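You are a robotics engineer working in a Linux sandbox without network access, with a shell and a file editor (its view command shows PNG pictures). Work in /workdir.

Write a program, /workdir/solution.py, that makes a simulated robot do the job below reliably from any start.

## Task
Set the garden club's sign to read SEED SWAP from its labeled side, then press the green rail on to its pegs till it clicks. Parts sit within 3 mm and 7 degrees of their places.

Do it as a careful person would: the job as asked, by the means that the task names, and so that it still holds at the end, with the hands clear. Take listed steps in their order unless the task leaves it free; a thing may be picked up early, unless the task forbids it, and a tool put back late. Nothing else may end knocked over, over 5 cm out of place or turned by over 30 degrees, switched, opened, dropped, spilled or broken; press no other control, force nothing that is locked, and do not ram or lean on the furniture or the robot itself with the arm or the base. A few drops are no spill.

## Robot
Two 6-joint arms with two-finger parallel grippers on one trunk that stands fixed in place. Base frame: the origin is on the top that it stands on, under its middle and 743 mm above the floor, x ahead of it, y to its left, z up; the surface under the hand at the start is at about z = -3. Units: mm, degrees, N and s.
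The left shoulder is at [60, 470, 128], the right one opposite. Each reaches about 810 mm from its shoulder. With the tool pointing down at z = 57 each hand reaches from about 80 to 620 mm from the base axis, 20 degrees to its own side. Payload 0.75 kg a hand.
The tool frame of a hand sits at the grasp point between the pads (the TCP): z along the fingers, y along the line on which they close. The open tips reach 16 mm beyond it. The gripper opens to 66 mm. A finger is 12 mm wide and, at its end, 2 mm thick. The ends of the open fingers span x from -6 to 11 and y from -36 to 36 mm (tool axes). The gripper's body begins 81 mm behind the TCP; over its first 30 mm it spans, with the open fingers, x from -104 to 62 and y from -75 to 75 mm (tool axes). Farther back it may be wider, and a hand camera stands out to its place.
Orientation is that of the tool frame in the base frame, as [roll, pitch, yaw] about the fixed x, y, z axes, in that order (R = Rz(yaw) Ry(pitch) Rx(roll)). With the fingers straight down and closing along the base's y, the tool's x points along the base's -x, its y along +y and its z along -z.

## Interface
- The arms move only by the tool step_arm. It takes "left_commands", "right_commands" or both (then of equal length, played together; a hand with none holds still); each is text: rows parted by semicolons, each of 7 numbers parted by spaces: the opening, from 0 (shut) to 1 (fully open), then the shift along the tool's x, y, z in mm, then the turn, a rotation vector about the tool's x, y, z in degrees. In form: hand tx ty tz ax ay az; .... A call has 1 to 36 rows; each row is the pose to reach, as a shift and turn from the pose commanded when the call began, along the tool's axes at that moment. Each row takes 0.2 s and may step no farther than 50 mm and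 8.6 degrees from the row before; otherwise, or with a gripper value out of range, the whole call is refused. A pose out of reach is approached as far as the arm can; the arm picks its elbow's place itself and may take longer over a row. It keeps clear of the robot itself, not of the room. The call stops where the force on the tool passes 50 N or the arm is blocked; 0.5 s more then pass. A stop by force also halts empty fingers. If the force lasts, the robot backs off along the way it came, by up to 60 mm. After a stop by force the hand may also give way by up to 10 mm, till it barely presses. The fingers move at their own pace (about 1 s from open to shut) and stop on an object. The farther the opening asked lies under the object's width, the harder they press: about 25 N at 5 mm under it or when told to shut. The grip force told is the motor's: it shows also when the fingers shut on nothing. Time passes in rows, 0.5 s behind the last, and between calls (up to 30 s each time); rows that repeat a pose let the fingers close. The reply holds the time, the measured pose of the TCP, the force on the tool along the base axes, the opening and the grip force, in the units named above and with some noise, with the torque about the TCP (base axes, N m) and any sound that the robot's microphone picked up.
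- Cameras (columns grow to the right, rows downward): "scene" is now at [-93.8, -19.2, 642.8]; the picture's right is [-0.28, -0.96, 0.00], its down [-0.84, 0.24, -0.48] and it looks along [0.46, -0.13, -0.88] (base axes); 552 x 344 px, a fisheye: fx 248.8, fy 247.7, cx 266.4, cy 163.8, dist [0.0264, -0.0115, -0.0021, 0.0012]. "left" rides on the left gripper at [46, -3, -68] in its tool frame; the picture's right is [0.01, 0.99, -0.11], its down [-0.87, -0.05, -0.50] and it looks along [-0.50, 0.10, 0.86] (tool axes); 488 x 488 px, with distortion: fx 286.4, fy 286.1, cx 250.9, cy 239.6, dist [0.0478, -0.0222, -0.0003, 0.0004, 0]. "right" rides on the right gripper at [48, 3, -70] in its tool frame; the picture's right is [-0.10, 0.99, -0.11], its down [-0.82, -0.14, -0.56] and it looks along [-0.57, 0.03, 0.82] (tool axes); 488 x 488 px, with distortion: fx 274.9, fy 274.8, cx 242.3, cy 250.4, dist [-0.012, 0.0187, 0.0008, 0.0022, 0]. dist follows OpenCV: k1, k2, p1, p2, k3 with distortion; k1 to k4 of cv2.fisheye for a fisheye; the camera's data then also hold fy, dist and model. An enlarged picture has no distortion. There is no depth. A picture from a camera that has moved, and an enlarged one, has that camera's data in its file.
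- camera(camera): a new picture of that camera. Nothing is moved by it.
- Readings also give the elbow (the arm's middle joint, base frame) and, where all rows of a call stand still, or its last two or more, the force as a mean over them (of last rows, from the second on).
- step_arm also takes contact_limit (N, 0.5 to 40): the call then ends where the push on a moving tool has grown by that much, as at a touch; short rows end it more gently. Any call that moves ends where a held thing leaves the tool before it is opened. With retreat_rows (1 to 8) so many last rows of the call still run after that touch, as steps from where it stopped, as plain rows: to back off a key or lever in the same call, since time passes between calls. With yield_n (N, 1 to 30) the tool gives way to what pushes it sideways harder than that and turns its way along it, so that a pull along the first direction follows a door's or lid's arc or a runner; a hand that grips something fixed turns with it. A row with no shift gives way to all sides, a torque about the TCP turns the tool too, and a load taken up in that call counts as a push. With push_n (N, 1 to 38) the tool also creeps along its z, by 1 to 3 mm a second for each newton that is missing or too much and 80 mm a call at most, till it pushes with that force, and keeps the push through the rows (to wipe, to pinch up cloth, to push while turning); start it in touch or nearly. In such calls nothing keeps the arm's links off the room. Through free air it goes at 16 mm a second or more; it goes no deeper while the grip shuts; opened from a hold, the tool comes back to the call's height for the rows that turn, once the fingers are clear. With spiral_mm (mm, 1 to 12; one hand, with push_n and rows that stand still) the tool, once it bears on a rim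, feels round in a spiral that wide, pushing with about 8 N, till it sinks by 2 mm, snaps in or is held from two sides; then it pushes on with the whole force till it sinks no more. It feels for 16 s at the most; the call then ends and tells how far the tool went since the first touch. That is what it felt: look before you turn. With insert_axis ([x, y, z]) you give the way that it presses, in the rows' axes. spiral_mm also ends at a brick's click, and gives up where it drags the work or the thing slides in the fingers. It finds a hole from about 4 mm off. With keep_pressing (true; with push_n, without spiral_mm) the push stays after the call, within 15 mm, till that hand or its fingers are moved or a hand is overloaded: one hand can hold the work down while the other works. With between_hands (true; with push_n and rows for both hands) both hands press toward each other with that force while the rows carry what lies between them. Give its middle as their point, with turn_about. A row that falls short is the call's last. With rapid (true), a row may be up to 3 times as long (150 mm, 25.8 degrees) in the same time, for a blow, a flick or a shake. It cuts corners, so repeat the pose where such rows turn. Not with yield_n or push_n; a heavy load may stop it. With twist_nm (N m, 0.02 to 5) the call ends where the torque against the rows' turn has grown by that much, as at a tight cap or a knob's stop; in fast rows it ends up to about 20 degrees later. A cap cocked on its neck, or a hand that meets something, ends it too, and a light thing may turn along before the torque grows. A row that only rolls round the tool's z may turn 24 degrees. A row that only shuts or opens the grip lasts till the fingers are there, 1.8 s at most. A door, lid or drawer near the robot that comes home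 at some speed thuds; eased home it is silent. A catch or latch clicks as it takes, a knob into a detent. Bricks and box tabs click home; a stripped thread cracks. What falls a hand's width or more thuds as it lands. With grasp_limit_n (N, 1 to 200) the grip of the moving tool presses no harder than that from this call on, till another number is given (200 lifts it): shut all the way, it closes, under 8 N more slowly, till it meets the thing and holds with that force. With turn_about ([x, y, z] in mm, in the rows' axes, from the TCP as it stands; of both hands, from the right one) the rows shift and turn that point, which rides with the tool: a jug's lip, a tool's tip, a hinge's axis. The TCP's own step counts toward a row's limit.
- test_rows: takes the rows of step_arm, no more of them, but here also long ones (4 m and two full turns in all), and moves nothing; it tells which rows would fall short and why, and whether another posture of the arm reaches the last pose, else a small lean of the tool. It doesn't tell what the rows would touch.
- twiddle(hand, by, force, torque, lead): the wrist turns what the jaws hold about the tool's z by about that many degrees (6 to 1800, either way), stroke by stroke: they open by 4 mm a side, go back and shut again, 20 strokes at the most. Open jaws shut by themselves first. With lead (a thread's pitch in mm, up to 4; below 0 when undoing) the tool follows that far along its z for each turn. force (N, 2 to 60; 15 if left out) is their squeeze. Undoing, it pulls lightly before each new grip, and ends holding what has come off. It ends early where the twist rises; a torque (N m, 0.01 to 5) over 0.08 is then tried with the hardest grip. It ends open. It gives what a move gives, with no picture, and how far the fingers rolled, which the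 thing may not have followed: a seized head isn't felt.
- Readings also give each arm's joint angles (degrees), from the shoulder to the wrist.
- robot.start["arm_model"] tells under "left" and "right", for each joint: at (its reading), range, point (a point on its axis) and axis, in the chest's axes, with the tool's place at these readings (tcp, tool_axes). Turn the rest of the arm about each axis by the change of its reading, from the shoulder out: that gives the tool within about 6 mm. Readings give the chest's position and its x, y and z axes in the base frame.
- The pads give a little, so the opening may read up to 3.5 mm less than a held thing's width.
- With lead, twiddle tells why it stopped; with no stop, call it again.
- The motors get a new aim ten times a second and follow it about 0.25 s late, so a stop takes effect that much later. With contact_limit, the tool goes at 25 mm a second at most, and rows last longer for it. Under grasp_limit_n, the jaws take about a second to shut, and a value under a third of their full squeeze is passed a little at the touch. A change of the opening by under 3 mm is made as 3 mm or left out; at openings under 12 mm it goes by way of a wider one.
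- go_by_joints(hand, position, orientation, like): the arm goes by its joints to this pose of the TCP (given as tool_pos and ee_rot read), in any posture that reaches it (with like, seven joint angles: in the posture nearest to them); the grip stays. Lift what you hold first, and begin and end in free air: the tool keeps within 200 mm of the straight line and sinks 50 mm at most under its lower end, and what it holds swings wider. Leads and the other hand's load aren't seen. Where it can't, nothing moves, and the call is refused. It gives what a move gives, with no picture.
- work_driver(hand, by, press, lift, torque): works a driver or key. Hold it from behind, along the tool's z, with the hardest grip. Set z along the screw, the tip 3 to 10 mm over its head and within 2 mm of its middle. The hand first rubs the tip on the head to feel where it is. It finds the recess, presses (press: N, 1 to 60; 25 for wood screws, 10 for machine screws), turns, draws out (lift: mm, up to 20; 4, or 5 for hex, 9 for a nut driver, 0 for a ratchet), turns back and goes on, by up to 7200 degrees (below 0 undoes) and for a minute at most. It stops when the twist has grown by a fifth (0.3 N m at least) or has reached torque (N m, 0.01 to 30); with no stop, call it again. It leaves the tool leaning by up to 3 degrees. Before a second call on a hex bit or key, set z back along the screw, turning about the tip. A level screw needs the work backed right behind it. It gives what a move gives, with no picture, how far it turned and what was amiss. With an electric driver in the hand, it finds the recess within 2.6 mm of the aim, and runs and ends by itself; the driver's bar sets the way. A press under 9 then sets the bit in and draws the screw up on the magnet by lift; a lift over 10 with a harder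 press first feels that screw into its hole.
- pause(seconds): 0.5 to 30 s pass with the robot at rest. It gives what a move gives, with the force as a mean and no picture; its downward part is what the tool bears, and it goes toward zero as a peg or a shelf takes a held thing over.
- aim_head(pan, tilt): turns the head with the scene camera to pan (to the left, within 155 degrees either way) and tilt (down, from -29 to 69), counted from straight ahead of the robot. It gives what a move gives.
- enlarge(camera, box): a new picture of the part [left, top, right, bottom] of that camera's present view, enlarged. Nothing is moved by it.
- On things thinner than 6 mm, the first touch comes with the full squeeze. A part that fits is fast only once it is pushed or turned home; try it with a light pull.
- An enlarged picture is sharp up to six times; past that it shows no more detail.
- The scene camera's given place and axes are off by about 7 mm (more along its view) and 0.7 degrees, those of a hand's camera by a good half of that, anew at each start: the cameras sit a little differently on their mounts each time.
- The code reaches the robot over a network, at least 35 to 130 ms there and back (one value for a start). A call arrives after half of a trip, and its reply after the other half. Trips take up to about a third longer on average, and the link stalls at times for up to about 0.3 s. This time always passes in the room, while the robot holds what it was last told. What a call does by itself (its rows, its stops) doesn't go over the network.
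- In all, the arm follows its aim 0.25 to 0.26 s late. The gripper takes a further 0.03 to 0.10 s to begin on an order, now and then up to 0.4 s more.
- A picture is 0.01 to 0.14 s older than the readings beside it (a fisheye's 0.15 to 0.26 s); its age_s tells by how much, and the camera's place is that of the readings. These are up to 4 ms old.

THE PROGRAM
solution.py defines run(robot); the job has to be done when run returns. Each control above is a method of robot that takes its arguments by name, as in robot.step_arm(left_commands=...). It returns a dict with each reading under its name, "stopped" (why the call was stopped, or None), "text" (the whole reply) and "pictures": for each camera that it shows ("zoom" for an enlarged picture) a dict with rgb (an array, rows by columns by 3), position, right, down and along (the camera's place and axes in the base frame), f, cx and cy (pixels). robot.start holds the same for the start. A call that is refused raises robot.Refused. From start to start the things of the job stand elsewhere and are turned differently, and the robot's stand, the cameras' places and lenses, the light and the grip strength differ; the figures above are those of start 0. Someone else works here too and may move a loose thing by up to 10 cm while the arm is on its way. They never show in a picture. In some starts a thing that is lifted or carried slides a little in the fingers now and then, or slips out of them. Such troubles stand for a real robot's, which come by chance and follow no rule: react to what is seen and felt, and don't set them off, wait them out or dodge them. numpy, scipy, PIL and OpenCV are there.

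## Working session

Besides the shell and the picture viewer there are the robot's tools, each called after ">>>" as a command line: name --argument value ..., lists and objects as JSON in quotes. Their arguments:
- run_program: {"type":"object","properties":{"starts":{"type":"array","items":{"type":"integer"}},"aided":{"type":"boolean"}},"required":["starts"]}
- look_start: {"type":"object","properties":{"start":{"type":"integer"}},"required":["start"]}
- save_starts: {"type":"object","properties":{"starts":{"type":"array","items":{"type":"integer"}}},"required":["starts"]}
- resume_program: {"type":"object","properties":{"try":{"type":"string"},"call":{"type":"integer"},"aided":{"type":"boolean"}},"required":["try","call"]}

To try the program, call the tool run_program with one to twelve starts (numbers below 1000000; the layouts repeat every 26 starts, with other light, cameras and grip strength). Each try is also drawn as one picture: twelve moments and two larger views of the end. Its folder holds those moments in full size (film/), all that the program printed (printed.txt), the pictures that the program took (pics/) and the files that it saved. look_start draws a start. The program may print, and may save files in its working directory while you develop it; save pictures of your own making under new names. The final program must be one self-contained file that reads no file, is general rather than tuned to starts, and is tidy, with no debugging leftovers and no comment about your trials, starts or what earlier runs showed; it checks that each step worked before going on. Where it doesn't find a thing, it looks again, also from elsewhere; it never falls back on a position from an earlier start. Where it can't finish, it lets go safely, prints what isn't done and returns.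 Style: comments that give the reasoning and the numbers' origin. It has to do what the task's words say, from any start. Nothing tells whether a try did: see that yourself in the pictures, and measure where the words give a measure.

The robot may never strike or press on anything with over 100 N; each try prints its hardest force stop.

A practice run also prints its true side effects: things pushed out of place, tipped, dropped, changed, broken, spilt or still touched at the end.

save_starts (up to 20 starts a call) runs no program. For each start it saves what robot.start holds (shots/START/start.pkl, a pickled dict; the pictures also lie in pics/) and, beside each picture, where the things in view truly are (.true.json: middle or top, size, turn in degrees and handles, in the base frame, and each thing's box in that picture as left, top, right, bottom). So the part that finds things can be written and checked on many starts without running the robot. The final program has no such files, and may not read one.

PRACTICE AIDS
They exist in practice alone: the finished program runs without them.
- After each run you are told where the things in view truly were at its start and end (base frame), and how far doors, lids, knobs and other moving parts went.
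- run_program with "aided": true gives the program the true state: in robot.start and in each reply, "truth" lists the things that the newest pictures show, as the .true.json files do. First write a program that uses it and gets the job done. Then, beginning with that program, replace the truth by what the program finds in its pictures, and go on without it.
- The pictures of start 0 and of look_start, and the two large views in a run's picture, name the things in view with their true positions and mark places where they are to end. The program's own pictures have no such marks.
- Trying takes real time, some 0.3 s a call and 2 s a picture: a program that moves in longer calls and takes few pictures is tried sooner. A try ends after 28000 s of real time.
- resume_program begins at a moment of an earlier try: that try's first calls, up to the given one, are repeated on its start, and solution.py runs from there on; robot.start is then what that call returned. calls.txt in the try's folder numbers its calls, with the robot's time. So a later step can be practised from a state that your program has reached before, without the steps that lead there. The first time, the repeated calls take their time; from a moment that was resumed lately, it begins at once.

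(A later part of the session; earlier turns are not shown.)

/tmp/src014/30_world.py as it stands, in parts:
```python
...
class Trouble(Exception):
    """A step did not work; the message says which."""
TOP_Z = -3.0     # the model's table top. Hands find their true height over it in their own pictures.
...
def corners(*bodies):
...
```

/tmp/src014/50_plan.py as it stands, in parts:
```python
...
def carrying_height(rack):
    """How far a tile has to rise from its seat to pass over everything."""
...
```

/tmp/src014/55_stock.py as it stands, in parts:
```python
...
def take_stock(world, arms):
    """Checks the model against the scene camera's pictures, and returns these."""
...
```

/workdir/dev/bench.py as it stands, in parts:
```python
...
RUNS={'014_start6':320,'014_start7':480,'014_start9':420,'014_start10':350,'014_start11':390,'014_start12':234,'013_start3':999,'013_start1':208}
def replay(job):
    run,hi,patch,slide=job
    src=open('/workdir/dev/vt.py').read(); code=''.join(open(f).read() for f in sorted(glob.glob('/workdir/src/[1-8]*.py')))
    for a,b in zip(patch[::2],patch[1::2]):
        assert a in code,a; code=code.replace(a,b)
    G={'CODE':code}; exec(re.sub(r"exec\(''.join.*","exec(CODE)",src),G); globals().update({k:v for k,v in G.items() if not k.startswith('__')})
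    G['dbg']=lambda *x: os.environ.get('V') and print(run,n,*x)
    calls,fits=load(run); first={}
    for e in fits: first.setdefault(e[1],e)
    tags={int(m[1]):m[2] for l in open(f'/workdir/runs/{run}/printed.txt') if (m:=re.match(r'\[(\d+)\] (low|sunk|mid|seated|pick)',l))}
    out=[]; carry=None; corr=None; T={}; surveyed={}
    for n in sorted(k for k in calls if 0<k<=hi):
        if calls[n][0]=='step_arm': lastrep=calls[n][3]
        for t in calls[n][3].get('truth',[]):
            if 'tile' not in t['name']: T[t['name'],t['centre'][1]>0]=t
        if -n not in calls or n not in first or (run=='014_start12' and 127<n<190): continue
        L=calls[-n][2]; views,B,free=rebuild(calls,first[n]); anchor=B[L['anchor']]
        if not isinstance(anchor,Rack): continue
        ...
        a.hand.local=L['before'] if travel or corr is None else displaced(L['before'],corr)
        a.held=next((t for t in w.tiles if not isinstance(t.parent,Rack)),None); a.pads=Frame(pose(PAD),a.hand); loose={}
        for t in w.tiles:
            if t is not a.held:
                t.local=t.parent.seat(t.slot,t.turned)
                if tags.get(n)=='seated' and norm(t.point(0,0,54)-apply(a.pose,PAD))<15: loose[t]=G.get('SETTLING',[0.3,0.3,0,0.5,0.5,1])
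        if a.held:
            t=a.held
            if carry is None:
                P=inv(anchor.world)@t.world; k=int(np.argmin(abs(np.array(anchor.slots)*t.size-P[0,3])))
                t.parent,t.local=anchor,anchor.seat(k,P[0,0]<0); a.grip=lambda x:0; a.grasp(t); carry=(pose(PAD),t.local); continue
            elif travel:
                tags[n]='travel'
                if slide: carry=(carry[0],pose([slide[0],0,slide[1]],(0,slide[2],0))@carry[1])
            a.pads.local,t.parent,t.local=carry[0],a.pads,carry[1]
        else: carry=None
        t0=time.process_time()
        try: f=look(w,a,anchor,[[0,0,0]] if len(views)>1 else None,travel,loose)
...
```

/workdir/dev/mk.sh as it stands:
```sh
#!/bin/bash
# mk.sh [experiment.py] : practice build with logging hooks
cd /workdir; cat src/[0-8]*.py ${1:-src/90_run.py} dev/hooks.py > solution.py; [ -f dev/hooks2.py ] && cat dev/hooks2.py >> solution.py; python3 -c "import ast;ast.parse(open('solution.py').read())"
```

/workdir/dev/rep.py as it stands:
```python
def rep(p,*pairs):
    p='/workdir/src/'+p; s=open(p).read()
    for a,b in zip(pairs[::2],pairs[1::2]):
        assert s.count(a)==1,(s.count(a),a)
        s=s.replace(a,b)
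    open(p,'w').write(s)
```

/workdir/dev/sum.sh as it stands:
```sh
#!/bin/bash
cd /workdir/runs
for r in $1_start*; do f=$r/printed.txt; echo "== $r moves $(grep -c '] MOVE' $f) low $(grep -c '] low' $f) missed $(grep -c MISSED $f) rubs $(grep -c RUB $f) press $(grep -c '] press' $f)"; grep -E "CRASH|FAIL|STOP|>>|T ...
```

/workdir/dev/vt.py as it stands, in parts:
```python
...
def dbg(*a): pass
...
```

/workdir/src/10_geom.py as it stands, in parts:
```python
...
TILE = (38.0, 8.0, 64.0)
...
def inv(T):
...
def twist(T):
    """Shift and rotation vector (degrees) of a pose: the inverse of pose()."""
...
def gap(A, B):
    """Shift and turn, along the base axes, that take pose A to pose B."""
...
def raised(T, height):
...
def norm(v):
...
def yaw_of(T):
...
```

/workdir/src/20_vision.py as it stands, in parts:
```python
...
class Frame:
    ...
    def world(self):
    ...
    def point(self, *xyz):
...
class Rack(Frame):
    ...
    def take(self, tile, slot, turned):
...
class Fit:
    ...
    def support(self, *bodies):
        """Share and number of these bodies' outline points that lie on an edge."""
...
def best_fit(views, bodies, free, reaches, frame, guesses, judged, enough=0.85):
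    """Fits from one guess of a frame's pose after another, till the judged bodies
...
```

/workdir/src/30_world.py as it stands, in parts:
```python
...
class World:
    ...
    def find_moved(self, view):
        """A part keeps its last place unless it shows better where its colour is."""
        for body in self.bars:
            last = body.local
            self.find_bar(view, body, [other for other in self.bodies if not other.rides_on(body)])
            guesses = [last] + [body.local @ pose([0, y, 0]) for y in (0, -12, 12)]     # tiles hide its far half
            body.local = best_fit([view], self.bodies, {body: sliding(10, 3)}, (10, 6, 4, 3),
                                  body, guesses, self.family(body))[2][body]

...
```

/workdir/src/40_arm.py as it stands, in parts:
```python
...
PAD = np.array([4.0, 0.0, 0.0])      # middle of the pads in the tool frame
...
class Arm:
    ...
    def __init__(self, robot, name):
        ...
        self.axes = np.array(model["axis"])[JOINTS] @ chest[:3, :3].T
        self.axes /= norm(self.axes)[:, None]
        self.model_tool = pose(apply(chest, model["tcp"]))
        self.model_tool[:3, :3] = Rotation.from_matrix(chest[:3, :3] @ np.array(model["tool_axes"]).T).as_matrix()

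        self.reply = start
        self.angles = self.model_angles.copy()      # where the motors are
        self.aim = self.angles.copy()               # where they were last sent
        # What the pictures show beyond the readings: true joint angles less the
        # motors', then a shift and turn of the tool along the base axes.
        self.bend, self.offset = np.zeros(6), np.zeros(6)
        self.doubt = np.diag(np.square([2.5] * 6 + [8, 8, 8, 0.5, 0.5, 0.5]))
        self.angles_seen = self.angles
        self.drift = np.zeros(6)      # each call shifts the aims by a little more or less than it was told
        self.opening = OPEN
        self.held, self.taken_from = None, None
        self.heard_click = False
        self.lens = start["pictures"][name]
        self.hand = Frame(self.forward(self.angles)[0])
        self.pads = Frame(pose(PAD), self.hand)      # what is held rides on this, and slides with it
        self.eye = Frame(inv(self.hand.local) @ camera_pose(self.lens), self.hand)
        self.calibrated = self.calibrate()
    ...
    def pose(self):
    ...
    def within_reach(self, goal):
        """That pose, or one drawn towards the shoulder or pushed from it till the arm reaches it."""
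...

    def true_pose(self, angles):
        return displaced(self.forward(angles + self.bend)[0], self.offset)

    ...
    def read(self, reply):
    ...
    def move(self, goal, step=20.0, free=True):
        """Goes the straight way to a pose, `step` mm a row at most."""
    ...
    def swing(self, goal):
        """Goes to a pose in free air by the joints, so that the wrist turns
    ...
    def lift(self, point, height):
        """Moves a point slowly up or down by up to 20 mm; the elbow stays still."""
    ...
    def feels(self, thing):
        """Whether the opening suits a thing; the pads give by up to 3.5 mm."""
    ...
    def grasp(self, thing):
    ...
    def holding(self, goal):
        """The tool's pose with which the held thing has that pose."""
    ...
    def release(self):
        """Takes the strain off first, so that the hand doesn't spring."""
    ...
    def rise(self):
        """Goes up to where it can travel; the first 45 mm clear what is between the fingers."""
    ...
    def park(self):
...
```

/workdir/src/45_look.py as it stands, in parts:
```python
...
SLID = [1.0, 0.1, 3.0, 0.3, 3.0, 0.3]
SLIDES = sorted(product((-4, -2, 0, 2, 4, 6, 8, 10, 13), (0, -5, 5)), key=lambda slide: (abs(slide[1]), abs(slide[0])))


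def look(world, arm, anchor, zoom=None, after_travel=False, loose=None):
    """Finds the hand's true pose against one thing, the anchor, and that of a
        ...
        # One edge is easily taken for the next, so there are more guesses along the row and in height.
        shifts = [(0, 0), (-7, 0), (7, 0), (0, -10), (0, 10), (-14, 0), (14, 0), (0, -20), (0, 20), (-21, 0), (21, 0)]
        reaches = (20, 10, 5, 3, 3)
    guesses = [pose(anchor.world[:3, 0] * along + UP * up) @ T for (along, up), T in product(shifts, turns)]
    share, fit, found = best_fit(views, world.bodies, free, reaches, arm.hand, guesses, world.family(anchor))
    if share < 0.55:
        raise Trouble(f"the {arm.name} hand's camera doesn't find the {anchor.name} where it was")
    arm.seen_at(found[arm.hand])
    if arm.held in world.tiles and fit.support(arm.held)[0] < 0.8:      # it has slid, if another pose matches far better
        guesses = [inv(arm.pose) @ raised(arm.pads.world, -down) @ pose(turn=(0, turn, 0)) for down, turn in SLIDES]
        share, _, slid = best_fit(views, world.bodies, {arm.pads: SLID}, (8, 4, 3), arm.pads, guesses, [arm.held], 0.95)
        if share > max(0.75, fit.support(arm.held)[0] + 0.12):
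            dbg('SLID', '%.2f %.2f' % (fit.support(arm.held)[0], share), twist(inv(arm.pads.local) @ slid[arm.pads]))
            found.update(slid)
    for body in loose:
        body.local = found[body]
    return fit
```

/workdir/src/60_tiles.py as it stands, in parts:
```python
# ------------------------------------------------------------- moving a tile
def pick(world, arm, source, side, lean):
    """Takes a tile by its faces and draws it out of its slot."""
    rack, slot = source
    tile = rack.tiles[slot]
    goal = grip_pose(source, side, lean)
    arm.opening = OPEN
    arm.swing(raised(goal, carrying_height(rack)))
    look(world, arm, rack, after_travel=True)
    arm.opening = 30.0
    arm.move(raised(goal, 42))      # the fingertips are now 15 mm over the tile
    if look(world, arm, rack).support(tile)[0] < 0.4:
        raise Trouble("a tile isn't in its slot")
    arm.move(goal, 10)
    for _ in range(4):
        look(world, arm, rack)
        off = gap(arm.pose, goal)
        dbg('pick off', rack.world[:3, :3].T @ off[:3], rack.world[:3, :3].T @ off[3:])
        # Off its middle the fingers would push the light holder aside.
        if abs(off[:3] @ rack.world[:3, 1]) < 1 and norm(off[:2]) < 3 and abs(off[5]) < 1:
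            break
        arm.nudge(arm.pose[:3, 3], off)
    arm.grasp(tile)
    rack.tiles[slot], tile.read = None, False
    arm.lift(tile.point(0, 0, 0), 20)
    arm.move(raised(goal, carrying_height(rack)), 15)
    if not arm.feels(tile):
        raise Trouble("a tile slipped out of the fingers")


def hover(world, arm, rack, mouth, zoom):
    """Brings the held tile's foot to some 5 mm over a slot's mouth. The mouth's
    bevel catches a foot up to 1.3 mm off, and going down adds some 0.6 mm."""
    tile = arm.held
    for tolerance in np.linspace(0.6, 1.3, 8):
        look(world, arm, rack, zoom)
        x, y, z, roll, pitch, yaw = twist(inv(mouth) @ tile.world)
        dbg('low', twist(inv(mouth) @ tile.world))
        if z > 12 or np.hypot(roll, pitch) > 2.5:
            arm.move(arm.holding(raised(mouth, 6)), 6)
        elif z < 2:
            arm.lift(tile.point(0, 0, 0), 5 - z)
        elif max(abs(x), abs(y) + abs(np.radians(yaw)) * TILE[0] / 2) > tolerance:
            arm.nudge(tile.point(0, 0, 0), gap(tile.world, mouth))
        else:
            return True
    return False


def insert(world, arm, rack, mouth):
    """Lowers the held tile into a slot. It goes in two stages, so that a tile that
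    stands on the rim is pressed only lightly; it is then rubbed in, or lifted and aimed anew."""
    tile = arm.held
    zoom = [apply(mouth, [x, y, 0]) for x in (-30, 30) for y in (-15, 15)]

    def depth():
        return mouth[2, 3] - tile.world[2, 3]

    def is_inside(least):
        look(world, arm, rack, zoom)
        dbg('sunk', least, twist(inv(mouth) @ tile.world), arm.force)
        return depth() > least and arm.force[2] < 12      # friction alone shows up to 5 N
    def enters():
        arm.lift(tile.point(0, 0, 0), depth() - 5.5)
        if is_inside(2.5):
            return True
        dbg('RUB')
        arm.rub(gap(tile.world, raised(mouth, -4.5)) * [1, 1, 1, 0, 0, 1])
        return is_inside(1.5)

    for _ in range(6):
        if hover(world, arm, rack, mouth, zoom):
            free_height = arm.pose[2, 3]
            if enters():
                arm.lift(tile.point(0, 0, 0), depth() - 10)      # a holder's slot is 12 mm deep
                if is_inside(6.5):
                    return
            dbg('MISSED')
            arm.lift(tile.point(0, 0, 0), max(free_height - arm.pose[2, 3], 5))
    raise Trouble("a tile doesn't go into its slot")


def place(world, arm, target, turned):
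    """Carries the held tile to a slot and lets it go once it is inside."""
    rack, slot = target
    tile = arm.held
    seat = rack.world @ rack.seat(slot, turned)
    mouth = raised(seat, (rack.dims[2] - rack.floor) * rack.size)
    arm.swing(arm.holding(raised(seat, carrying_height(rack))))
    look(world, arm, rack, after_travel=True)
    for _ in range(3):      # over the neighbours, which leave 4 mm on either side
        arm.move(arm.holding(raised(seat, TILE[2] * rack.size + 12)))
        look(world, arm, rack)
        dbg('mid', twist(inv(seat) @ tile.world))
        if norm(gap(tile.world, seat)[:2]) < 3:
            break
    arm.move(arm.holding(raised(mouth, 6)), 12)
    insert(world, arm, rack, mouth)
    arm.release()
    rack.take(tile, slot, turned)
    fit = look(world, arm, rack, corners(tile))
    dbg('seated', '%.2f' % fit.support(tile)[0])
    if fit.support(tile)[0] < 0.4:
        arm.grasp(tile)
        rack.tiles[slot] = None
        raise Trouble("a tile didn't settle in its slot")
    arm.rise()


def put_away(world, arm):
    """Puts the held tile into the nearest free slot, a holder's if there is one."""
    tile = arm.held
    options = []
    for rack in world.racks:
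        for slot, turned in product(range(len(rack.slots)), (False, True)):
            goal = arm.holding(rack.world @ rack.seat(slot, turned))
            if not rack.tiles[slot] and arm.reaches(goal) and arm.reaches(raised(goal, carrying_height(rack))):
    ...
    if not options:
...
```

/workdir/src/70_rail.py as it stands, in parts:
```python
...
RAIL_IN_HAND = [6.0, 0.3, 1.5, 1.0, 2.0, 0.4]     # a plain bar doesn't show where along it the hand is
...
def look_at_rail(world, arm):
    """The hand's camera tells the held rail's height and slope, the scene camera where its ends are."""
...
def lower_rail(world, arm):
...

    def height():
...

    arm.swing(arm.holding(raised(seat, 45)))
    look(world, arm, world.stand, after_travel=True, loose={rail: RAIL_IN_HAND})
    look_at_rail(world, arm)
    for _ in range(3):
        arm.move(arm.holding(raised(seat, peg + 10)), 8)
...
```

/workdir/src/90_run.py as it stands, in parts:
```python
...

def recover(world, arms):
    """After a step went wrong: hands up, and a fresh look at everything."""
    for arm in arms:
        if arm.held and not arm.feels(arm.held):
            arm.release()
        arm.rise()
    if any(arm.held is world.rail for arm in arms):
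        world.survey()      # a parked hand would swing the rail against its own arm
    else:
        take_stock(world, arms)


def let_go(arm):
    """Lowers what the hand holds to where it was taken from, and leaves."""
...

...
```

```bash
cd /workdir/dev && python3 - <<'E'
from rep import rep
s=open('/workdir/src/60_tiles.py').read()
a=s.index('def place('); b=s.index('def put_away')
s=s[:a]+'''def is_seated(world, arm, tile):
    """Whether a tile that was let go stands upright; it can jam in its slot at about 5 degrees."""
    views, seat = look(world, arm, tile.parent, corners(tile)).views, tile.local
    guesses = [seat @ pose([0, 0, abs(tilt) / 3], (0, tilt, 0)) for tilt in (0, -5, 5)]
    share, _, found = best_fit(views, world.bodies, {tile: [0.5, 0.5, 0.3, 1, 1, 1]}, (12, 6, 3), tile, guesses, [tile])
    tile.local = found[tile]
    dbg('seated', twist(inv(seat) @ tile.local), '%.2f' % share)
    return share > 0.5 and abs(twist(inv(seat) @ tile.local)[4]) < 3


def place(world, arm, target, turned):
    """Carries the held tile to a slot and lets it go once it is inside."""
    rack, slot = target
    tile = arm.held
    seat = rack.world @ rack.seat(slot, turned)
    arm.swing(arm.holding(raised(seat, carrying_height(rack))))
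    look(world, arm, rack, after_travel=True)
    pass_neighbours(world, arm, rack, seat)
    for _ in range(3):
        insert(world, arm, rack, seat)
        arm.release()
        rack.take(tile, slot, turned)
        if is_seated(world, arm, tile):
            arm.rise()
            return
        draw_out(arm, tile)
    raise Trouble("a tile doesn't settle in its slot")


'''+s[b:]
open('/workdir/src/60_tiles.py','w').write(s)
rep('60_tiles.py','''def pick(world''','''def draw_out(arm, tile):
    """Shuts the fingers on a tile and lifts it just clear of its slot."""
    rack = tile.parent
    arm.grasp(tile)
    rack.tiles[tile.slot], tile.read = None, False
    arm.lift(tile.point(0, 0, 0), 20)


def pick(world''',
'"""Takes a tile by its faces and draws it out of its slot."""','"""Takes a tile by its faces and raises it over everything else."""',
'''    arm.grasp(tile)
    rack.tiles[slot], tile.read = None, False
    arm.lift(tile.point(0, 0, 0), 20)
    arm.move''','''    draw_out(arm, tile)
    arm.move''',
'''def hover(''','''def pass_neighbours(world, arm, rack, seat):
    """Brings the held tile's foot down between the tops of its neighbours, which leave 4 mm on either side."""
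    tile, top = arm.held, raised(seat, TILE[2] * rack.size)
    for _ in range(5):
        arm.move(arm.holding(raised(top, 12)))
        look(world, arm, rack)
        dbg('mid', twist(inv(top) @ tile.world))
        if norm(gap(tile.world, top)[:2]) < 3:
            arm.move(arm.holding(raised(top, -15)), 7, free=False)
            look(world, arm, rack)
            dbg('between', twist(inv(top) @ tile.world))
            if gap(tile.world, top)[2] > 8:
                return
    raise Trouble("a tile doesn't pass between its neighbours")


def hover(''',
'''    tile = arm.held
    for tolerance in np.linspace(0.6, 1.3, 8):''','''    tile = arm.held
    for tolerance in np.linspace(0.6, 1.3, 8):''',
'def insert(world, arm, rack, mouth):','def insert(world, arm, rack, seat):',
'''It goes in two stages, so that a tile that
    stands on the rim is pressed only lightly; it is then rubbed in, or lifted and aimed anew."""
    tile = arm.held
''','''It goes in stages, so that a tile that stands
    on the rim is pressed only lightly; it is then rubbed in, or lifted and aimed anew."""
    tile, mouth = arm.held, raised(seat, (rack.dims[2] - rack.floor) * rack.size)
''',
'''    for _ in range(6):
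        if hover''','''    arm.move(arm.holding(raised(mouth, 6)), 10)
    for _ in range(6):
        if hover''',
'''                arm.lift(tile.point(0, 0, 0), depth() - 10)      # a holder's slot is 12 mm deep
                if is_inside(6.5):
''','''                arm.lift(tile.point(0, 0, 0), depth() - 10)
                if is_inside(6.5):
                    arm.lift(tile.point(0, 0, 0), gap(tile.world, seat)[2] - 0.5)
''')
rep('45_look.py','''SLIDES = sorted(product((-4, -2, 0, 2, 4, 6, 8, 10, 13), (0, -5, 5)), key=lambda slide: (abs(slide[1]), abs(slide[0])))
''','''# Guesses of how it has turned (degrees) and sunk (mm): by itself, and after a knock.
SLIDES = (list(product((0, -5, 5), (0, -2, 2, -4, 4, 6, 8, 10, 13))),
          list(product((-10, 10, -16, 16, -22, 22, -28, 28), (0, -4, 4, -8, 8))))


def follow_slide(world, arm, views, share):
    """Moves the held tile to a pose that matches far better than its present one, if there is one."""
    for slides in SLIDES:
        guesses = [inv(arm.pose) @ raised(arm.pads.world, -down) @ pose(turn=(0, turn, 0)) for turn, down in slides]
        best, _, found = best_fit(views, world.bodies, {arm.pads: SLID}, (8, 4, 3), arm.pads, guesses, [arm.held], 0.95)
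        if best > max(0.7, share + 0.12):
            dbg('SLID', '%.2f %.2f' % (share, best), twist(inv(arm.pads.local) @ found[arm.pads]))
            return found
        if best > 0.7:
            break
    return {}
''','"""Moves the held tile to a pose that matches far better than its present one, if there is one."""','"""A pose of the pads\' frame with which the held tile matches far better than by `share`, if there is one."""')
s=open('/workdir/src/45_look.py').read()
a=s.index('    if arm.held in world.tiles and fit.support'); b=s.index('    for body in loose:')
s=s[:a]+'''    if arm.held in world.tiles and fit.support(arm.held)[0] < 0.8:
        found.update(follow_slide(world, arm, views, fit.support(arm.held)[0]))
'''+s[b:]
open('/workdir/src/45_look.py','w').write(s)
rep('30_world.py','''            last = body.local
''','''            last = pose([*body.local[:2, 3], TOP_Z], (0, 0, yaw_of(body.local)))
''')
rep('40_arm.py','''        # What the pictures show beyond the readings: true joint angles less the
        # motors', then a shift and turn of the tool along the base axes.
        self.bend, self.offset = np.zeros(6), np.zeros(6)
        self.doubt = np.diag(np.square([2.5] * 6 + [8, 8, 8, 0.5, 0.5, 0.5]))
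        self.angles_seen = self.angles
''','''        self.forget()
''','''    def true_pose(self, angles):''','''    def forget(self):
        """Begins anew with what pictures show beyond the readings: the bend (true joint
        angles less the motors'), and the offset (a shift and turn along the base axes)."""
        self.bend, self.offset = np.zeros(6), np.zeros(6)
        self.doubt = np.diag(np.square([2.5] * 6 + [8, 8, 8, 0.5, 0.5, 0.5]))
        self.angles_seen = self.angles

    def true_pose(self, angles):''')
rep('70_rail.py','''    arm.swing(arm.holding(raised(seat, 45)))
    look(world, arm, world.stand, after_travel=True, loose={rail: RAIL_IN_HAND})
    look_at_rail(world, arm)
''','''    # From straight above, the rail would hide the stand from the hand's camera.
    arm.swing(arm.within_reach(arm.holding(pose([25, 0, 45]) @ seat)))
    look(world, arm, world.stand, after_travel=True, loose={rail: RAIL_IN_HAND})
    arm.move(arm.holding(raised(seat, 36)), 10)
    look_at_rail(world, arm)
''')
s=open('/workdir/src/90_run.py').read()
a=s.index('def recover('); b=s.index('def let_go'); c=s.index('STEPS =')
s=s[:a]+s[b:c]+'''def recover(world, arms):
    """After a step went wrong: hands away, and a fresh look at everything."""
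    for arm in arms:
        if arm.held and not arm.feels(arm.held):
            arm.release()
        if arm.held is world.rail:      # a parked hand would swing it against its own arm
            let_go(arm)
        arm.park()
        arm.forget()
    take_stock(world, arms)


'''+s[c:]
open('/workdir/src/90_run.py','w').write(s)
E
cat > t24.py <<'E'
from bench import *
import bench as b
b.RUNS.clear(); b.RUNS['016_start7']=135
for r in replay(('016_start7',135,(),None)):
    if r[1]>66: print(r[1],r[2],r[3].round(1))
E
V=1 python3 t24.py
```

```text
016_start7 69 SLID 0.57 0.83 [-0.22 -0.06 10.99  0.01  5.35  0.02]
016_start7 75 SLID 0.00 0.86 [ -4.45   0.13 -12.97   0.17  27.56   0.03]
016_start7 78 SLID 0.57 0.85 [ 1.94 -0.04 -9.61  0.99 -3.02  0.13]
016_start7 81 SLID 0.78 0.95 [-1.84 -0.11 -1.27  0.52  2.38  0.25]
69 mids [ 52.3   0.  -49.7  16.2   0.1 -61.8   0.7   0.6   1. ]
72 lows [ 39.6  -1.4 -60.1  -2.2  -2.2 -74.4   0.7   0.    4.1]
75 lows [ 97.4  -0.1 -26.2 -10.8  -0.6 -35.7   0.7   0.    4.1]
78 lows [ 94.7   1.6 -23.8 -14.5   1.2 -33.9   0.8   0.6   1.9]
81 lows [ 61.    1.8 -77.9  -8.8   1.2 -28.    0.7   0.8   0.6]
84 lows [ 62.    1.7 -77.8  -8.8   1.3 -27.9   0.8   1.    0.3]
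95 FAIL [0. 0. 0. 0. 0. 0. 0. 0. 0.]
97 FAIL [0. 0. 0. 0. 0. 0. 0. 0. 0.]
100 FAIL [0. 0. 0. 0. 0. 0. 0. 0. 0.]
103 FAIL [0. 0. 0. 0. 0. 0. 0. 0. 0.]
116 travelh [-42.7   3.   47.4 -22.5   3.8  43.7   0.7   0.5   2.6]
118 FAIL [0. 0. 0. 0. 0. 0. 0. 0. 0.]
131 travelh [ 16.2   0.7 -70.8 -23.2   4.2  39.4   0.8   0.3   2.3]
133 midh [ 21.8  -0.6 -60.  -16.6   2.5  12.4   0.7   0.2   1.4]
```

```bash
cd /workdir/dev && python3 - <<'E'
s=open('bench.py').read()
s=s.replace("""            if carry is None:
""","""            if carry is None and t.parent is not a.hand: carry=(pose(PAD),t.local)
            if carry is None:
""").replace("(low|sunk|mid|seated|pick)","(low|sunk|mid|seated|pick|between)")
open('bench.py','w').write(s)
E
V=1 python3 t24.py
```

```text
016_start7 75 SLID 0.74 0.87 [ 0.28  0.12 -1.19 -0.37 -0.26  0.01]
016_start7 78 SLID 0.27 0.76 [  3.6    0.15  -1.53   0.52 -11.22   0.06]
016_start7 97 SLID 0.44 0.92 [ 4.85 -0.01  4.4  -0.32 -7.25 -0.23]
67 travels [-0.1 -0.2  0.9 -4.5  2.4 97.1  1.   1.   0.1]
69 mids [ 0.1 -1.   0.4 -0.4  0.4 57.2  0.9  1.   0.1]
72 lows [ -0.   -1.1  -1.1 -11.4  -1.2  45.8   1.    0.7   1.6]
75 lows [ -0.3   0.3  -0.3 -11.9   1.8  47.4   1.    0.7   1.6]
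78 lows [  0.3  -0.9   0.3 -12.9  -1.1  46.    1.    0.3   3.7]
81 lows [ -0.4   0.1   0.6 -13.4  -1.1  46.2   1.    0.8   1.5]
84 lows [  0.3  -0.3   0.5 -13.9  -1.3  46.2   1.    0.8   1.5]
95 travelh [  0.5  -0.5   4.2 -10.3   3.6 108.3   0.7   0.3   2.6]
97 midh [ 1.2 -1.3 -0.6 -9.7  0.4 63.9  0.7  0.4  0.3]
100 lowh [ 1.3 -0.9 -1.1 -7.4  2.2  5.5  0.9  1.   0.1]
103 lowh [ 0.9 -1.5 -0.2 -8.9 -0.   5.4  0.8  1.   0.3]
116 travelh [  0.4  -2.7  -1.2  -8.9  -1.  104.7   1.    1.    0.1]
118 midh [ 0.6 -2.5 -0.7 -7.1  1.4 63.5  0.9  1.   0. ]
131 travelh [  1.1  -2.3  -0.7  -7.7   0.5 106.2   1.    1.    0.1]
133 midh [ 0.3 -1.7 -0.3 -6.9  1.6 65.   0.9  1.   0. ]
```

```bash
cd /workdir/dev && ./mk.sh && cat > verdict.py <<'E'
# verdict.py NNN : true end state from the aided log (last truth seen for each thing)
from vt import *
import sys
for run in sorted(glob.glob('/workdir/runs/%s_start*'%sys.argv[1])):
    print(run, [f.split('/')[-1] for f in glob.glob(run+'/*') if 'fit_' not in f]); break
E
python3 verdict.py 016; du -sh /workdir/runs; df -h /workdir | tail -1
```

```text
/workdir/runs/016_start12 ['film', 'calls.txt', 'solution.py', 'printed.txt', 'pics', 'log.pkl', 'film.png']
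4.0G	/workdir/runs
/dev/vda        252G  5.4G   76G   7% /
```

>>> run_program --starts '[6,7,26,27,28,29]' --aided true

```text
start 6: the program ran to its end; ended at 483 s after 378 calls; force stops 0; side effects: none; picture: runs/017_start6/film.png
truly, at the start (base frame, mm): sign stand middle [174.0, 27.0, 43.0], turned -84.0 degrees; letter p tile middle [343.0, -36.0, 36.0], turned -105.0 degrees; letter e tile middle [350.0, 290.0, 36.0], turned 76.0 degrees; letter s tile middle [283.0, -268.0, 36.0], turned -105.0 degrees; letter w tile middle [313.0, -152.0, 36.0], turned -105.0 degrees; letter d tile middle [298.0, -210.0, 36.0], turned 76.0 degrees; letter s tile middle [306.0, 115.0, 36.0], turned -104.0 degrees; letter a tile middle [321.0, 173.0, 36.0], turned 76.0 degrees; letter e tile middle [364.0, 348.0, 36.0], turned 76.0 degrees; top rail middle [495.0, 0.0, 3.0], turned -125.0 degrees; letter r tile middle [328.0, -94.0, 36.0], turned -104.0 degrees; letter holder middle [313.0, -152.0, 4.0], turned -104.0 degrees; letter b tile middle [335.0, 232.0, 36.0], turned -104.0 degrees; letter holder middle [335.0, 232.0, 4.0], turned -104.0 degrees
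truly, at the end (base frame, mm): sign stand middle [174.0, 27.0, 43.0], turned -84.0 degrees; letter p tile middle [191.0, -142.0, 45.0], turned -84.0 degrees; letter e tile middle [167.0, 107.0, 45.0], turned -84.0 degrees; letter s tile middle [178.0, -9.0, 45.0], turned -84.0 degrees; letter w tile middle [182.0, -54.0, 45.0], turned -84.0 degrees; letter d tile middle [171.0, 62.0, 45.0], turned -85.0 degrees; letter s tile middle [158.0, 196.0, 45.0], turned -85.0 degrees; letter a tile middle [187.0, -97.0, 45.0], turned -84.0 degrees; letter e tile middle [163.0, 151.0, 45.0], turned -84.0 degrees; top rail middle [174.0, 27.0, 90.0], turned -84.0 degrees; letter b tile middle [335.0, 232.0, 36.0], turned -104.0 degrees; letter holder middle [335.0, 232.0, 4.0], turned -104.0 degrees; letter holder middle [312.0, -153.0, 4.0], turned -105.0 degrees
                                                                                                                                                                                                                                                                                                                                                                                                                                                                                                                                                                                                                                                                                                                                                                                                                                                                                                                                                                                                                                                                                                                                                                                                                                                                                                                                                                                                                                                                                                                                                                                         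                                                                                                                                                                                                                                                                                                                                                                                                                                                                                                                                                                                                                                                                                                                                                                                                                                                                                                                                                                                                         .

start 7: the program ran to its end; ended at 613 s after 457 calls; force stops 0; side effects: none; picture: runs/017_start7/film.png
truly, at the start (base frame, mm): sign stand middle [142.0, -88.0, 40.0], turned 91.0 degrees; letter p tile middle [293.0, -193.0, 34.0], turned -95.0 degrees; letter e tile middle [305.0, -86.0, 34.0], turned -95.0 degrees; letter s tile middle [294.0, 69.0, 34.0], turned 94.0 degrees; letter w tile middle [287.0, -247.0, 34.0], turned -95.0 degrees; letter d tile middle [289.0, 232.0, 34.0], turned 92.0 degrees; letter s tile middle [281.0, -301.0, 34.0], turned -99.0 degrees; letter a tile middle [292.0, 123.0, 34.0], turned 90.0 degrees; letter e tile middle [288.0, 286.0, 34.0], turned -90.0 degrees; top rail middle [389.0, -146.0, 3.0], turned -97.0 degrees; letter r tile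 middle [299.0, -140.0, 34.0], turned -97.0 degrees; letter holder middle [293.0, -193.0, 4.0], turned -97.0 degrees; letter b tile middle [291.0, 178.0, 34.0], turned -88.0 degrees; letter holder middle [291.0, 178.0, 4.0], turned -88.0 degrees
truly, at the end (base frame, mm): sign stand middle [142.0, -88.0, 40.0], turned 91.0 degrees; letter p tile middle [139.0, 66.0, 41.0], turned 91.0 degrees; letter e tile middle [144.0, -202.0, 41.0], turned 91.0 degrees; letter s tile middle [141.0, -57.0, 41.0], turned 91.0 degrees; letter w tile middle [140.0, -16.0, 41.0], turned 91.0 degrees; letter d tile middle [143.0, -120.0, 41.0], turned 91.0 degrees; letter s tile middle [145.0, -243.0, 41.0], turned 92.0 degrees; letter a tile middle [139.0, 25.0, 41.0], turned 91.0 degrees; letter e tile middle [143.0, -161.0, 41.0], turned 91.0 degrees; top rail middle [142.0, -88.0, 82.0], turned -89.0 degrees; letter holder middle [292.0, -194.0, 4.0], turned -96.0 degrees; letter b tile middle [289.0, 179.0, 34.0], turned -88.0 degrees; letter holder middle [289.0, 179.0, 4.0], turned -88.0 degrees; letter r tile middle [298.0, -140.0, 34.0], turned -96.0 degrees
                                                                                                                                                                                                                                                                                                                                                                                                                                                                                                                                                                                                                                                                                                                                                                                                                                                                                                                                                                                                                                                                                                                                                                                                                                                                        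                                                                                                                                                                                                                                                                                                                                                                                                                                                                                                                                                                                                                                                                                                                                                                                                                                                                                                                                                                                                                                                                                                                                                                                                                                                                                                                          .

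start 26: the program ran to its end; ended at 575 s after 440 calls; force stops 0; side effects: none; picture: runs/017_start26/film.png
truly, at the start (base frame, mm): sign stand middle [150.0, 81.0, 46.0], turned -96.0 degrees; letter p tile middle [261.0, 293.0, 40.0], turned 93.0 degrees; letter e tile middle [264.0, 234.0, 40.0], turned 93.0 degrees; letter s tile middle [245.0, -260.0, 40.0], turned 98.0 degrees; letter w tile middle [225.0, -84.0, 40.0], turned -82.0 degrees; letter d tile middle [251.0, -319.0, 40.0], turned 96.0 degrees; letter s tile middle [238.0, -201.0, 40.0], turned 96.0 degrees; letter a tile middle [274.0, 57.0, 40.0], turned -88.0 degrees; letter e tile middle [271.0, 116.0, 40.0], turned 92.0 degrees; top rail middle [397.0, -52.0, 7.0], turned -90.0 degrees; letter b tile middle [267.0, 175.0, 40.0], turned -87.0 degrees; letter r tile middle [232.0, -143.0, 40.0], turned -84.0 degrees; letter holder middle [267.0, 175.0, 8.0], turned -87.0 degrees; letter holder middle [238.0, -201.0, 8.0], turned -84.0 degrees
truly, at the end (base frame, mm): sign stand middle [150.0, 82.0, 46.0], turned -96.0 degrees; letter p tile middle [134.0, -85.0, 48.0], turned -96.0 degrees; letter e tile middle [158.0, 161.0, 48.0], turned -96.0 degrees; letter s tile middle [147.0, 48.0, 48.0], turned -96.0 degrees; letter w tile middle [143.0, 4.0, 48.0], turned -95.0 degrees; letter d tile middle [154.0, 117.0, 48.0], turned -95.0 degrees; letter s tile middle [166.0, 249.0, 48.0], turned -95.0 degrees; letter a tile middle [138.0, -41.0, 48.0], turned -96.0 degrees; letter e tile middle [162.0, 206.0, 48.0], turned -96.0 degrees; top rail middle [150.0, 82.0, 93.0], turned -95.0 degrees; letter holder middle [238.0, -202.0, 8.0], turned -83.0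 degrees; letter b tile middle [268.0, 176.0, 40.0], turned -87.0 degrees; letter holder middle [268.0, 176.0, 8.0], turned -87.0 degrees; letter r tile middle [231.0, -144.0, 40.0], turned -83.0 degrees
                                                                                                                                                                                                                                                                                                                                                                                                                                                                                                                                                                                                                                                                                                                                                                                                                                                                                                                                                                                                                                                                                                                                                                                                                                                                                                                                                                                                                                                                                                                                                                                                                                                                                                                                                                                                                                                                                                                                                                                                                                                                                                                                                                                                                                                                                    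                                                                                                                                                                                                                                                                                                              .

start 27: the program ran to its end; ended at 591 s after 466 calls; force stops 0; side effects: none; picture: runs/017_start27/film.png
truly, at the start (base frame, mm): sign stand middle [239.0, -270.0, 41.0], turned -86.0 degrees; letter p tile middle [348.0, -260.0, 35.0], turned 93.0 degrees; letter e tile middle [257.0, 109.0, 35.0], turned 95.0 degrees; letter s tile middle [356.0, -366.0, 35.0], turned 93.0 degrees; letter w tile middle [242.0, 267.0, 35.0], turned -85.0 degrees; letter d tile middle [262.0, 57.0, 35.0], turned -84.0 degrees; letter s tile middle [341.0, -155.0, 35.0], turned 94.0 degrees; letter a tile middle [352.0, -313.0, 35.0], turned 94.0 degrees; letter e tile middle [247.0, 215.0, 35.0], turned 96.0 degrees; top rail middle [478.0, -162.0, 6.0], turned 101.0 degrees; letter b tile middle [252.0, 162.0, 35.0], turned -85.0 degrees; letter r tile middle [344.0, -208.0, 35.0], turned -86.0 degrees; letter holder middle [252.0, 162.0, 7.0], turned -85.0 degrees; letter holder middle [348.0, -260.0, 7.0], turned -86.0 degrees
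truly, at the end (base frame, mm): sign stand middle [239.0, -270.0, 41.0], turned -86.0 degrees; letter p tile middle [250.0, -420.0, 43.0], turned -86.0 degrees; letter e tile middle [231.0, -160.0, 43.0], turned -86.0 degrees; letter s tile middle [242.0, -301.0, 43.0], turned -86.0 degrees; letter w tile middle [244.0, -341.0, 43.0], turned -86.0 degrees; letter d tile middle [237.0, -239.0, 43.0], turned -86.0 degrees; letter s tile middle [228.0, -121.0, 43.0], turned -86.0 degrees; letter a tile middle [248.0, -380.0, 43.0], turned -86.0 degrees; letter e tile middle [234.0, -200.0, 43.0], turned -86.0 degrees; top rail middle [239.0, -270.0, 82.0], turned 94.0 degrees; letter holder middle [347.0, -260.0, 7.0], turned -86.0 degrees; letter r tile middle [344.0, -208.0, 35.0], turned -86.0 degrees; letter b tile middle [253.0, 158.0, 35.0], turned -85.0 degrees; letter holder middle [253.0, 158.0, 7.0], turned -85.0 degrees
                                                                                                                                                                                                                                                                                                                                                                                                                                                                                                                                                                                                                                                                                                                                                                                                                                                                                                                                                                                                                                                                                                                                                                                                                                                                                                                                                                                                                                                                                                              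                                                                                                                                                                                                                                                                                                                                                                                                                                                                                                                                                                                                                                                                                                                                                                                                                                                                                                                                                                                                                                                                                    .

start 28: the program ran to its end; ended at 593 s after 459 calls; force stops 0; side effects: none; picture: runs/017_start28/film.png
truly, at the start (base frame, mm): sign stand middle [147.0, -14.0, 37.0], turned -87.0 degrees; letter p tile middle [295.0, 168.0, 30.0], turned -87.0 degrees; letter e tile middle [300.0, -111.0, 30.0], turned 104.0 degrees; letter s tile middle [299.0, 113.0, 30.0], turned -86.0 degrees; letter w tile middle [282.0, 331.0, 30.0], turned 92.0 degrees; letter d tile middle [340.0, -269.0, 30.0], turned -76.0 degrees; letter s tile middle [353.0, -322.0, 30.0], turned 103.0 degrees; letter a tile middle [286.0, 276.0, 30.0], turned -86.0 degrees; letter e tile middle [327.0, -217.0, 30.0], turned -76.0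 degrees; top rail middle [402.0, -79.0, 0.0], turned 99.0 degrees; letter r tile middle [313.0, -164.0, 30.0], turned -76.0 degrees; letter holder middle [327.0, -217.0, 1.0], turned -76.0 degrees; letter b tile middle [291.0, 222.0, 30.0], turned -86.0 degrees; letter holder middle [291.0, 222.0, 1.0], turned -86.0 degrees
truly, at the end (base frame, mm): sign stand middle [147.0, -14.0, 37.0], turned -87.0 degrees; letter p tile middle [156.0, -168.0, 38.0], turned -87.0 degrees; letter e tile middle [140.0, 100.0, 38.0], turned -86.0 degrees; letter s tile middle [138.0, 141.0, 38.0], turned -87.0 degrees; letter w tile middle [151.0, -86.0, 38.0], turned -87.0 degrees; letter d tile middle [145.0, 18.0, 38.0], turned -87.0 degrees; letter s tile middle [149.0, -46.0, 38.0], turned -87.0 degrees; letter a tile middle [154.0, -127.0, 38.0], turned -87.0 degrees; letter e tile middle [142.0, 59.0, 38.0], turned -87.0 degrees; top rail middle [147.0, -14.0, 79.0], turned 93.0 degrees; letter b tile middle [289.0, 224.0, 30.0], turned -86.0 degrees; letter holder middle [289.0, 224.0, 1.0], turned -86.0 degrees; letter holder middle [326.0, -218.0, 1.0], turned -76.0 degrees; letter r tile middle [312.0, -165.0, 30.0], turned -76.0 degrees
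                                                                                                                                                                                                                                                                                                                                                                                                                                                                                                                                                                                                                                                                                                                                                                                                                                                                                                                                                                                                                                                                                                                                                                                                                                                                                                                                                                                                                                                                                                                                                                                                                                                                                                                                                                                                                                                                                                                                                                                                                                                                                                                                                                                                                                                                                                                                                                                                                                                                                                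                                                                                                  .

start 29: the program ran to its end; ended at 556 s after 388 calls; force stops 0; side effects: none; picture: runs/017_start29/film.png
truly, at the start (base frame, mm): sign stand middle [171.0, -80.0, 36.0], turned 78.0 degrees; letter p tile middle [328.0, 86.0, 30.0], turned -88.0 degrees; letter e tile middle [283.0, -222.0, 30.0], turned -94.0 degrees; letter s tile middle [271.0, -328.0, 30.0], turned 86.0 degrees; letter w tile middle [321.0, 247.0, 30.0], turned 92.0 degrees; letter d tile middle [323.0, 193.0, 30.0], turned 90.0 degrees; letter s tile middle [330.0, 32.0, 30.0], turned -90.0 degrees; letter a tile middle [295.0, -115.0, 30.0], turned 84.0 degrees; letter e tile middle [277.0, -275.0, 30.0], turned 82.0 degrees; top rail middle [398.0, -56.0, 0.0], turned 85.0 degrees; letter b tile middle [325.0, 139.0, 30.0], turned -88.0 degrees; letter holder middle [325.0, 139.0, 1.0], turned -88.0 degrees; letter r tile middle [289.0, -168.0, 30.0], turned -96.0 degrees; letter holder middle [283.0, -222.0, 1.0], turned -96.0 degrees
truly, at the end (base frame, mm): sign stand middle [172.0, -82.0, 36.0], turned 78.0 degrees; letter p tile middle [203.0, 67.0, 38.0], turned 78.0 degrees; letter e tile middle [149.0, -192.0, 38.0], turned 78.0 degrees; letter s tile middle [140.0, -231.0, 38.0], turned 78.0 degrees; letter w tile middle [186.0, -12.0, 38.0], turned 78.0 degrees; letter d tile middle [165.0, -113.0, 38.0], turned 78.0 degrees; letter s tile middle [178.0, -52.0, 38.0], turned 78.0 degrees; letter a tile middle [195.0, 27.0, 38.0], turned 78.0 degrees; letter e tile middle [156.0, -152.0, 38.0], turned 78.0 degrees; top rail middle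 [172.0, -82.0, 78.0], turned 78.0 degrees; letter holder middle [284.0, -222.0, 1.0], turned -96.0 degrees; letter r tile middle [289.0, -169.0, 30.0], turned -96.0 degrees; letter b tile middle [325.0, 140.0, 30.0], turned -88.0 degrees; letter holder middle [325.0, 141.0, 1.0], turned -88.0 degrees
                                                                                                                                                                                                                                                                                                                                                                                                                                                                                                                                                                                                                                                                                                                                                                                                                                                                                                                                                                                                                                                                                                                                                                                                                                                                                                                                                                                                                                                                                                                                                                                                                                                                                                                                                                                                                                                                                                                                                                                                                                                                                                                                                                                 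                                                                                                                                                                                                                                                                                                                                                                                                                 .
```

```bash
cd /workdir; dev/sum.sh 017 130 30 | grep -v -E "stops so far|The sign|snap"; grep -h "] seated" runs/017*/printed.txt | awk '{print $NF, $0}' | sort -n | head -5; grep -h "] seated" runs/017*/printed.txt | tr -d '[]' | awk '{p=$7<0?-$7:$7; print p, $0}' | sort -n | tail -5; grep -h "] between" runs/017*/printed.txt | tr -d '[]' | awk '{p=$3<0?-$3:$3; print p, $0}' | sort -n | tail -5
```

```text
== 017_start26 moves 10 low 21 missed 0 rubs 2 press 13
[77] SLID 0.75 0.91 [-0.75 -0.26 2.16 -0.23 0.4 -0.36]
[167] SLID 0.71 0.91 [0.4 0.12 2.65 0.47 -0.03 0.56]
[251] SLID 0.77 0.94 [-0.48 -0.16 0.75 0.24 -0.57 -0.24]
[283] SLID 0.56 0.99 [-0.15 0.15 4.01 0.49 -0.05 0.01]
== 017_start27 moves 11 low 22 missed 1 rubs 1 press 7
[153] SLID 0.79 0.96 [-1.12 0.07 0.8 0.11 1.36 0.19]
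== 017_start28 moves 10 low 25 missed 0 rubs 3 press 15
[69] SLID 0.52 0.95 [0.89 0 7.8 0.08 -2.72 0.05]
[183] SLID 0.79 0.95 [1.13 -0.01 3.25 -0.18 -1.51 -0.02]
[220] SLID 0.64 1.00 [-0.02 0.09 5.16 0.06 0 -0.01]
[295] SLID 0.68 0.93 [0.21 -0.02 5.25 -0.14 -0.83 0.02]
[324] SLID 0.64 0.91 [2.3 -0.05 1.36 0.04 0.5 -0]
[362] SLID 0.75 1.00 [0 0.06 4.09 0.06 0.04 0.14]
== 017_start29 moves 8 low 19 missed 0 rubs 4 press 7
[300] SLID 0.65 0.88 [0.47 0.01 -2.14 0.04 -2.65 -0.01]
== 017_start6 moves 8 low 15 missed 0 rubs 3 press 17
[217] SLID 0.77 0.94 [0.42 0.08 -1.85 -0.04 -1.61 0.18]
[284] SLID 0.56 0.92 [0.76 -0.04 4.43 0.03 -1.12 -0.05]
== 017_start7 moves 10 low 23 missed 0 rubs 4 press 9
[136] SLID 0.76 0.94 [-0.34 -0.14 0.84 0.06 -1.53 -0.05]
0.57 [268] seated [0.08 -0.35 0.41 0.59 -0.53 0.71] 0.57
0.57 [405] seated [0.36 0.09 -0.23 0.89 -0.26 1.32] 0.57
0.60 [242] seated [0.22 -0.05 -0.02 0.62 -0.03 0.01] 0.60
0.61 [304] seated [-0.15 0 0.19 0.88 -0.47 0.02] 0.61
0.62 [317] seated [0.27 0.24 0.28 0.56 0.29 -0.09] 0.62
0.63 242 seated -0.06 -0.06 0.24 0.15 0.63 0.12 1.00
0.65 175 seated -0.53 -0.53 0.01 0.17 0.65 0.58 0.96
0.66 93 seated -0.12 0.13 0.18 -0.16 -0.66 -0.06 0.99
0.67 90 seated -0.3 0.15 0.17 -1.14 0.67 -0.11 0.97
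0.9 230 seated 1.08 -0.25 -0.1 -0.78 -0.9 0.74 0.73
2 107 between -2 0.13 -14.39 0.11 0.12 0.03
2.18 76 between -2.18 0.05 -14.72 0.07 0.12 -0.13
2.21 366 between 2.21 -0.14 -15.21 0.01 -0.46 -0.02
2.52 140 between -2.52 -0.66 -17.65 -0.15 0.66 0.19
2.89 36 between -2.89 -0.39 -15.3 -0.11 -0.14 -0.06
```

View /workdir/runs/017_start29/film.png

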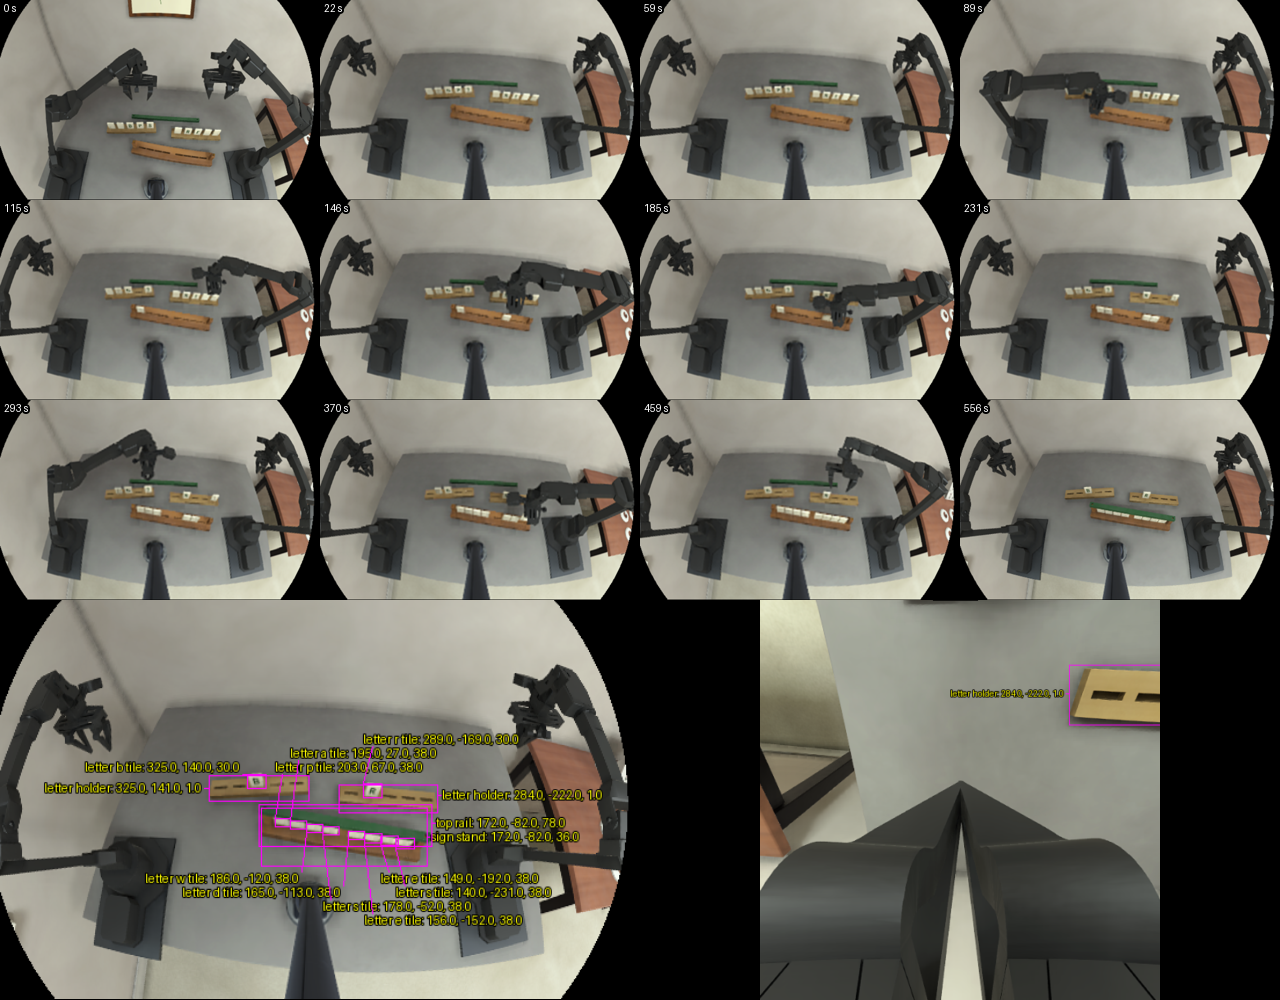

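```bash
cd /workdir/dev && python3 - <<'E'
from rep import rep
rep('60_tiles.py','return share > 0.5 and abs','return share > 0.35 and abs')
E
./mk.sh; grep -h "^cpu" ../runs/017*/printed.txt | cut -c1-20; awk '{if ($2-p>12) print $0, $2-p; p=$2}' ../runs/017_start29/calls.txt
```

```text
cpu 41 s            
cpu 41 s            
cpu 40 s            
cpu 44 s            
cpu 31 s            
cpu 46 s            
25 59.2 s step_arm 14.1
334 487.1 s step_arm 13
```

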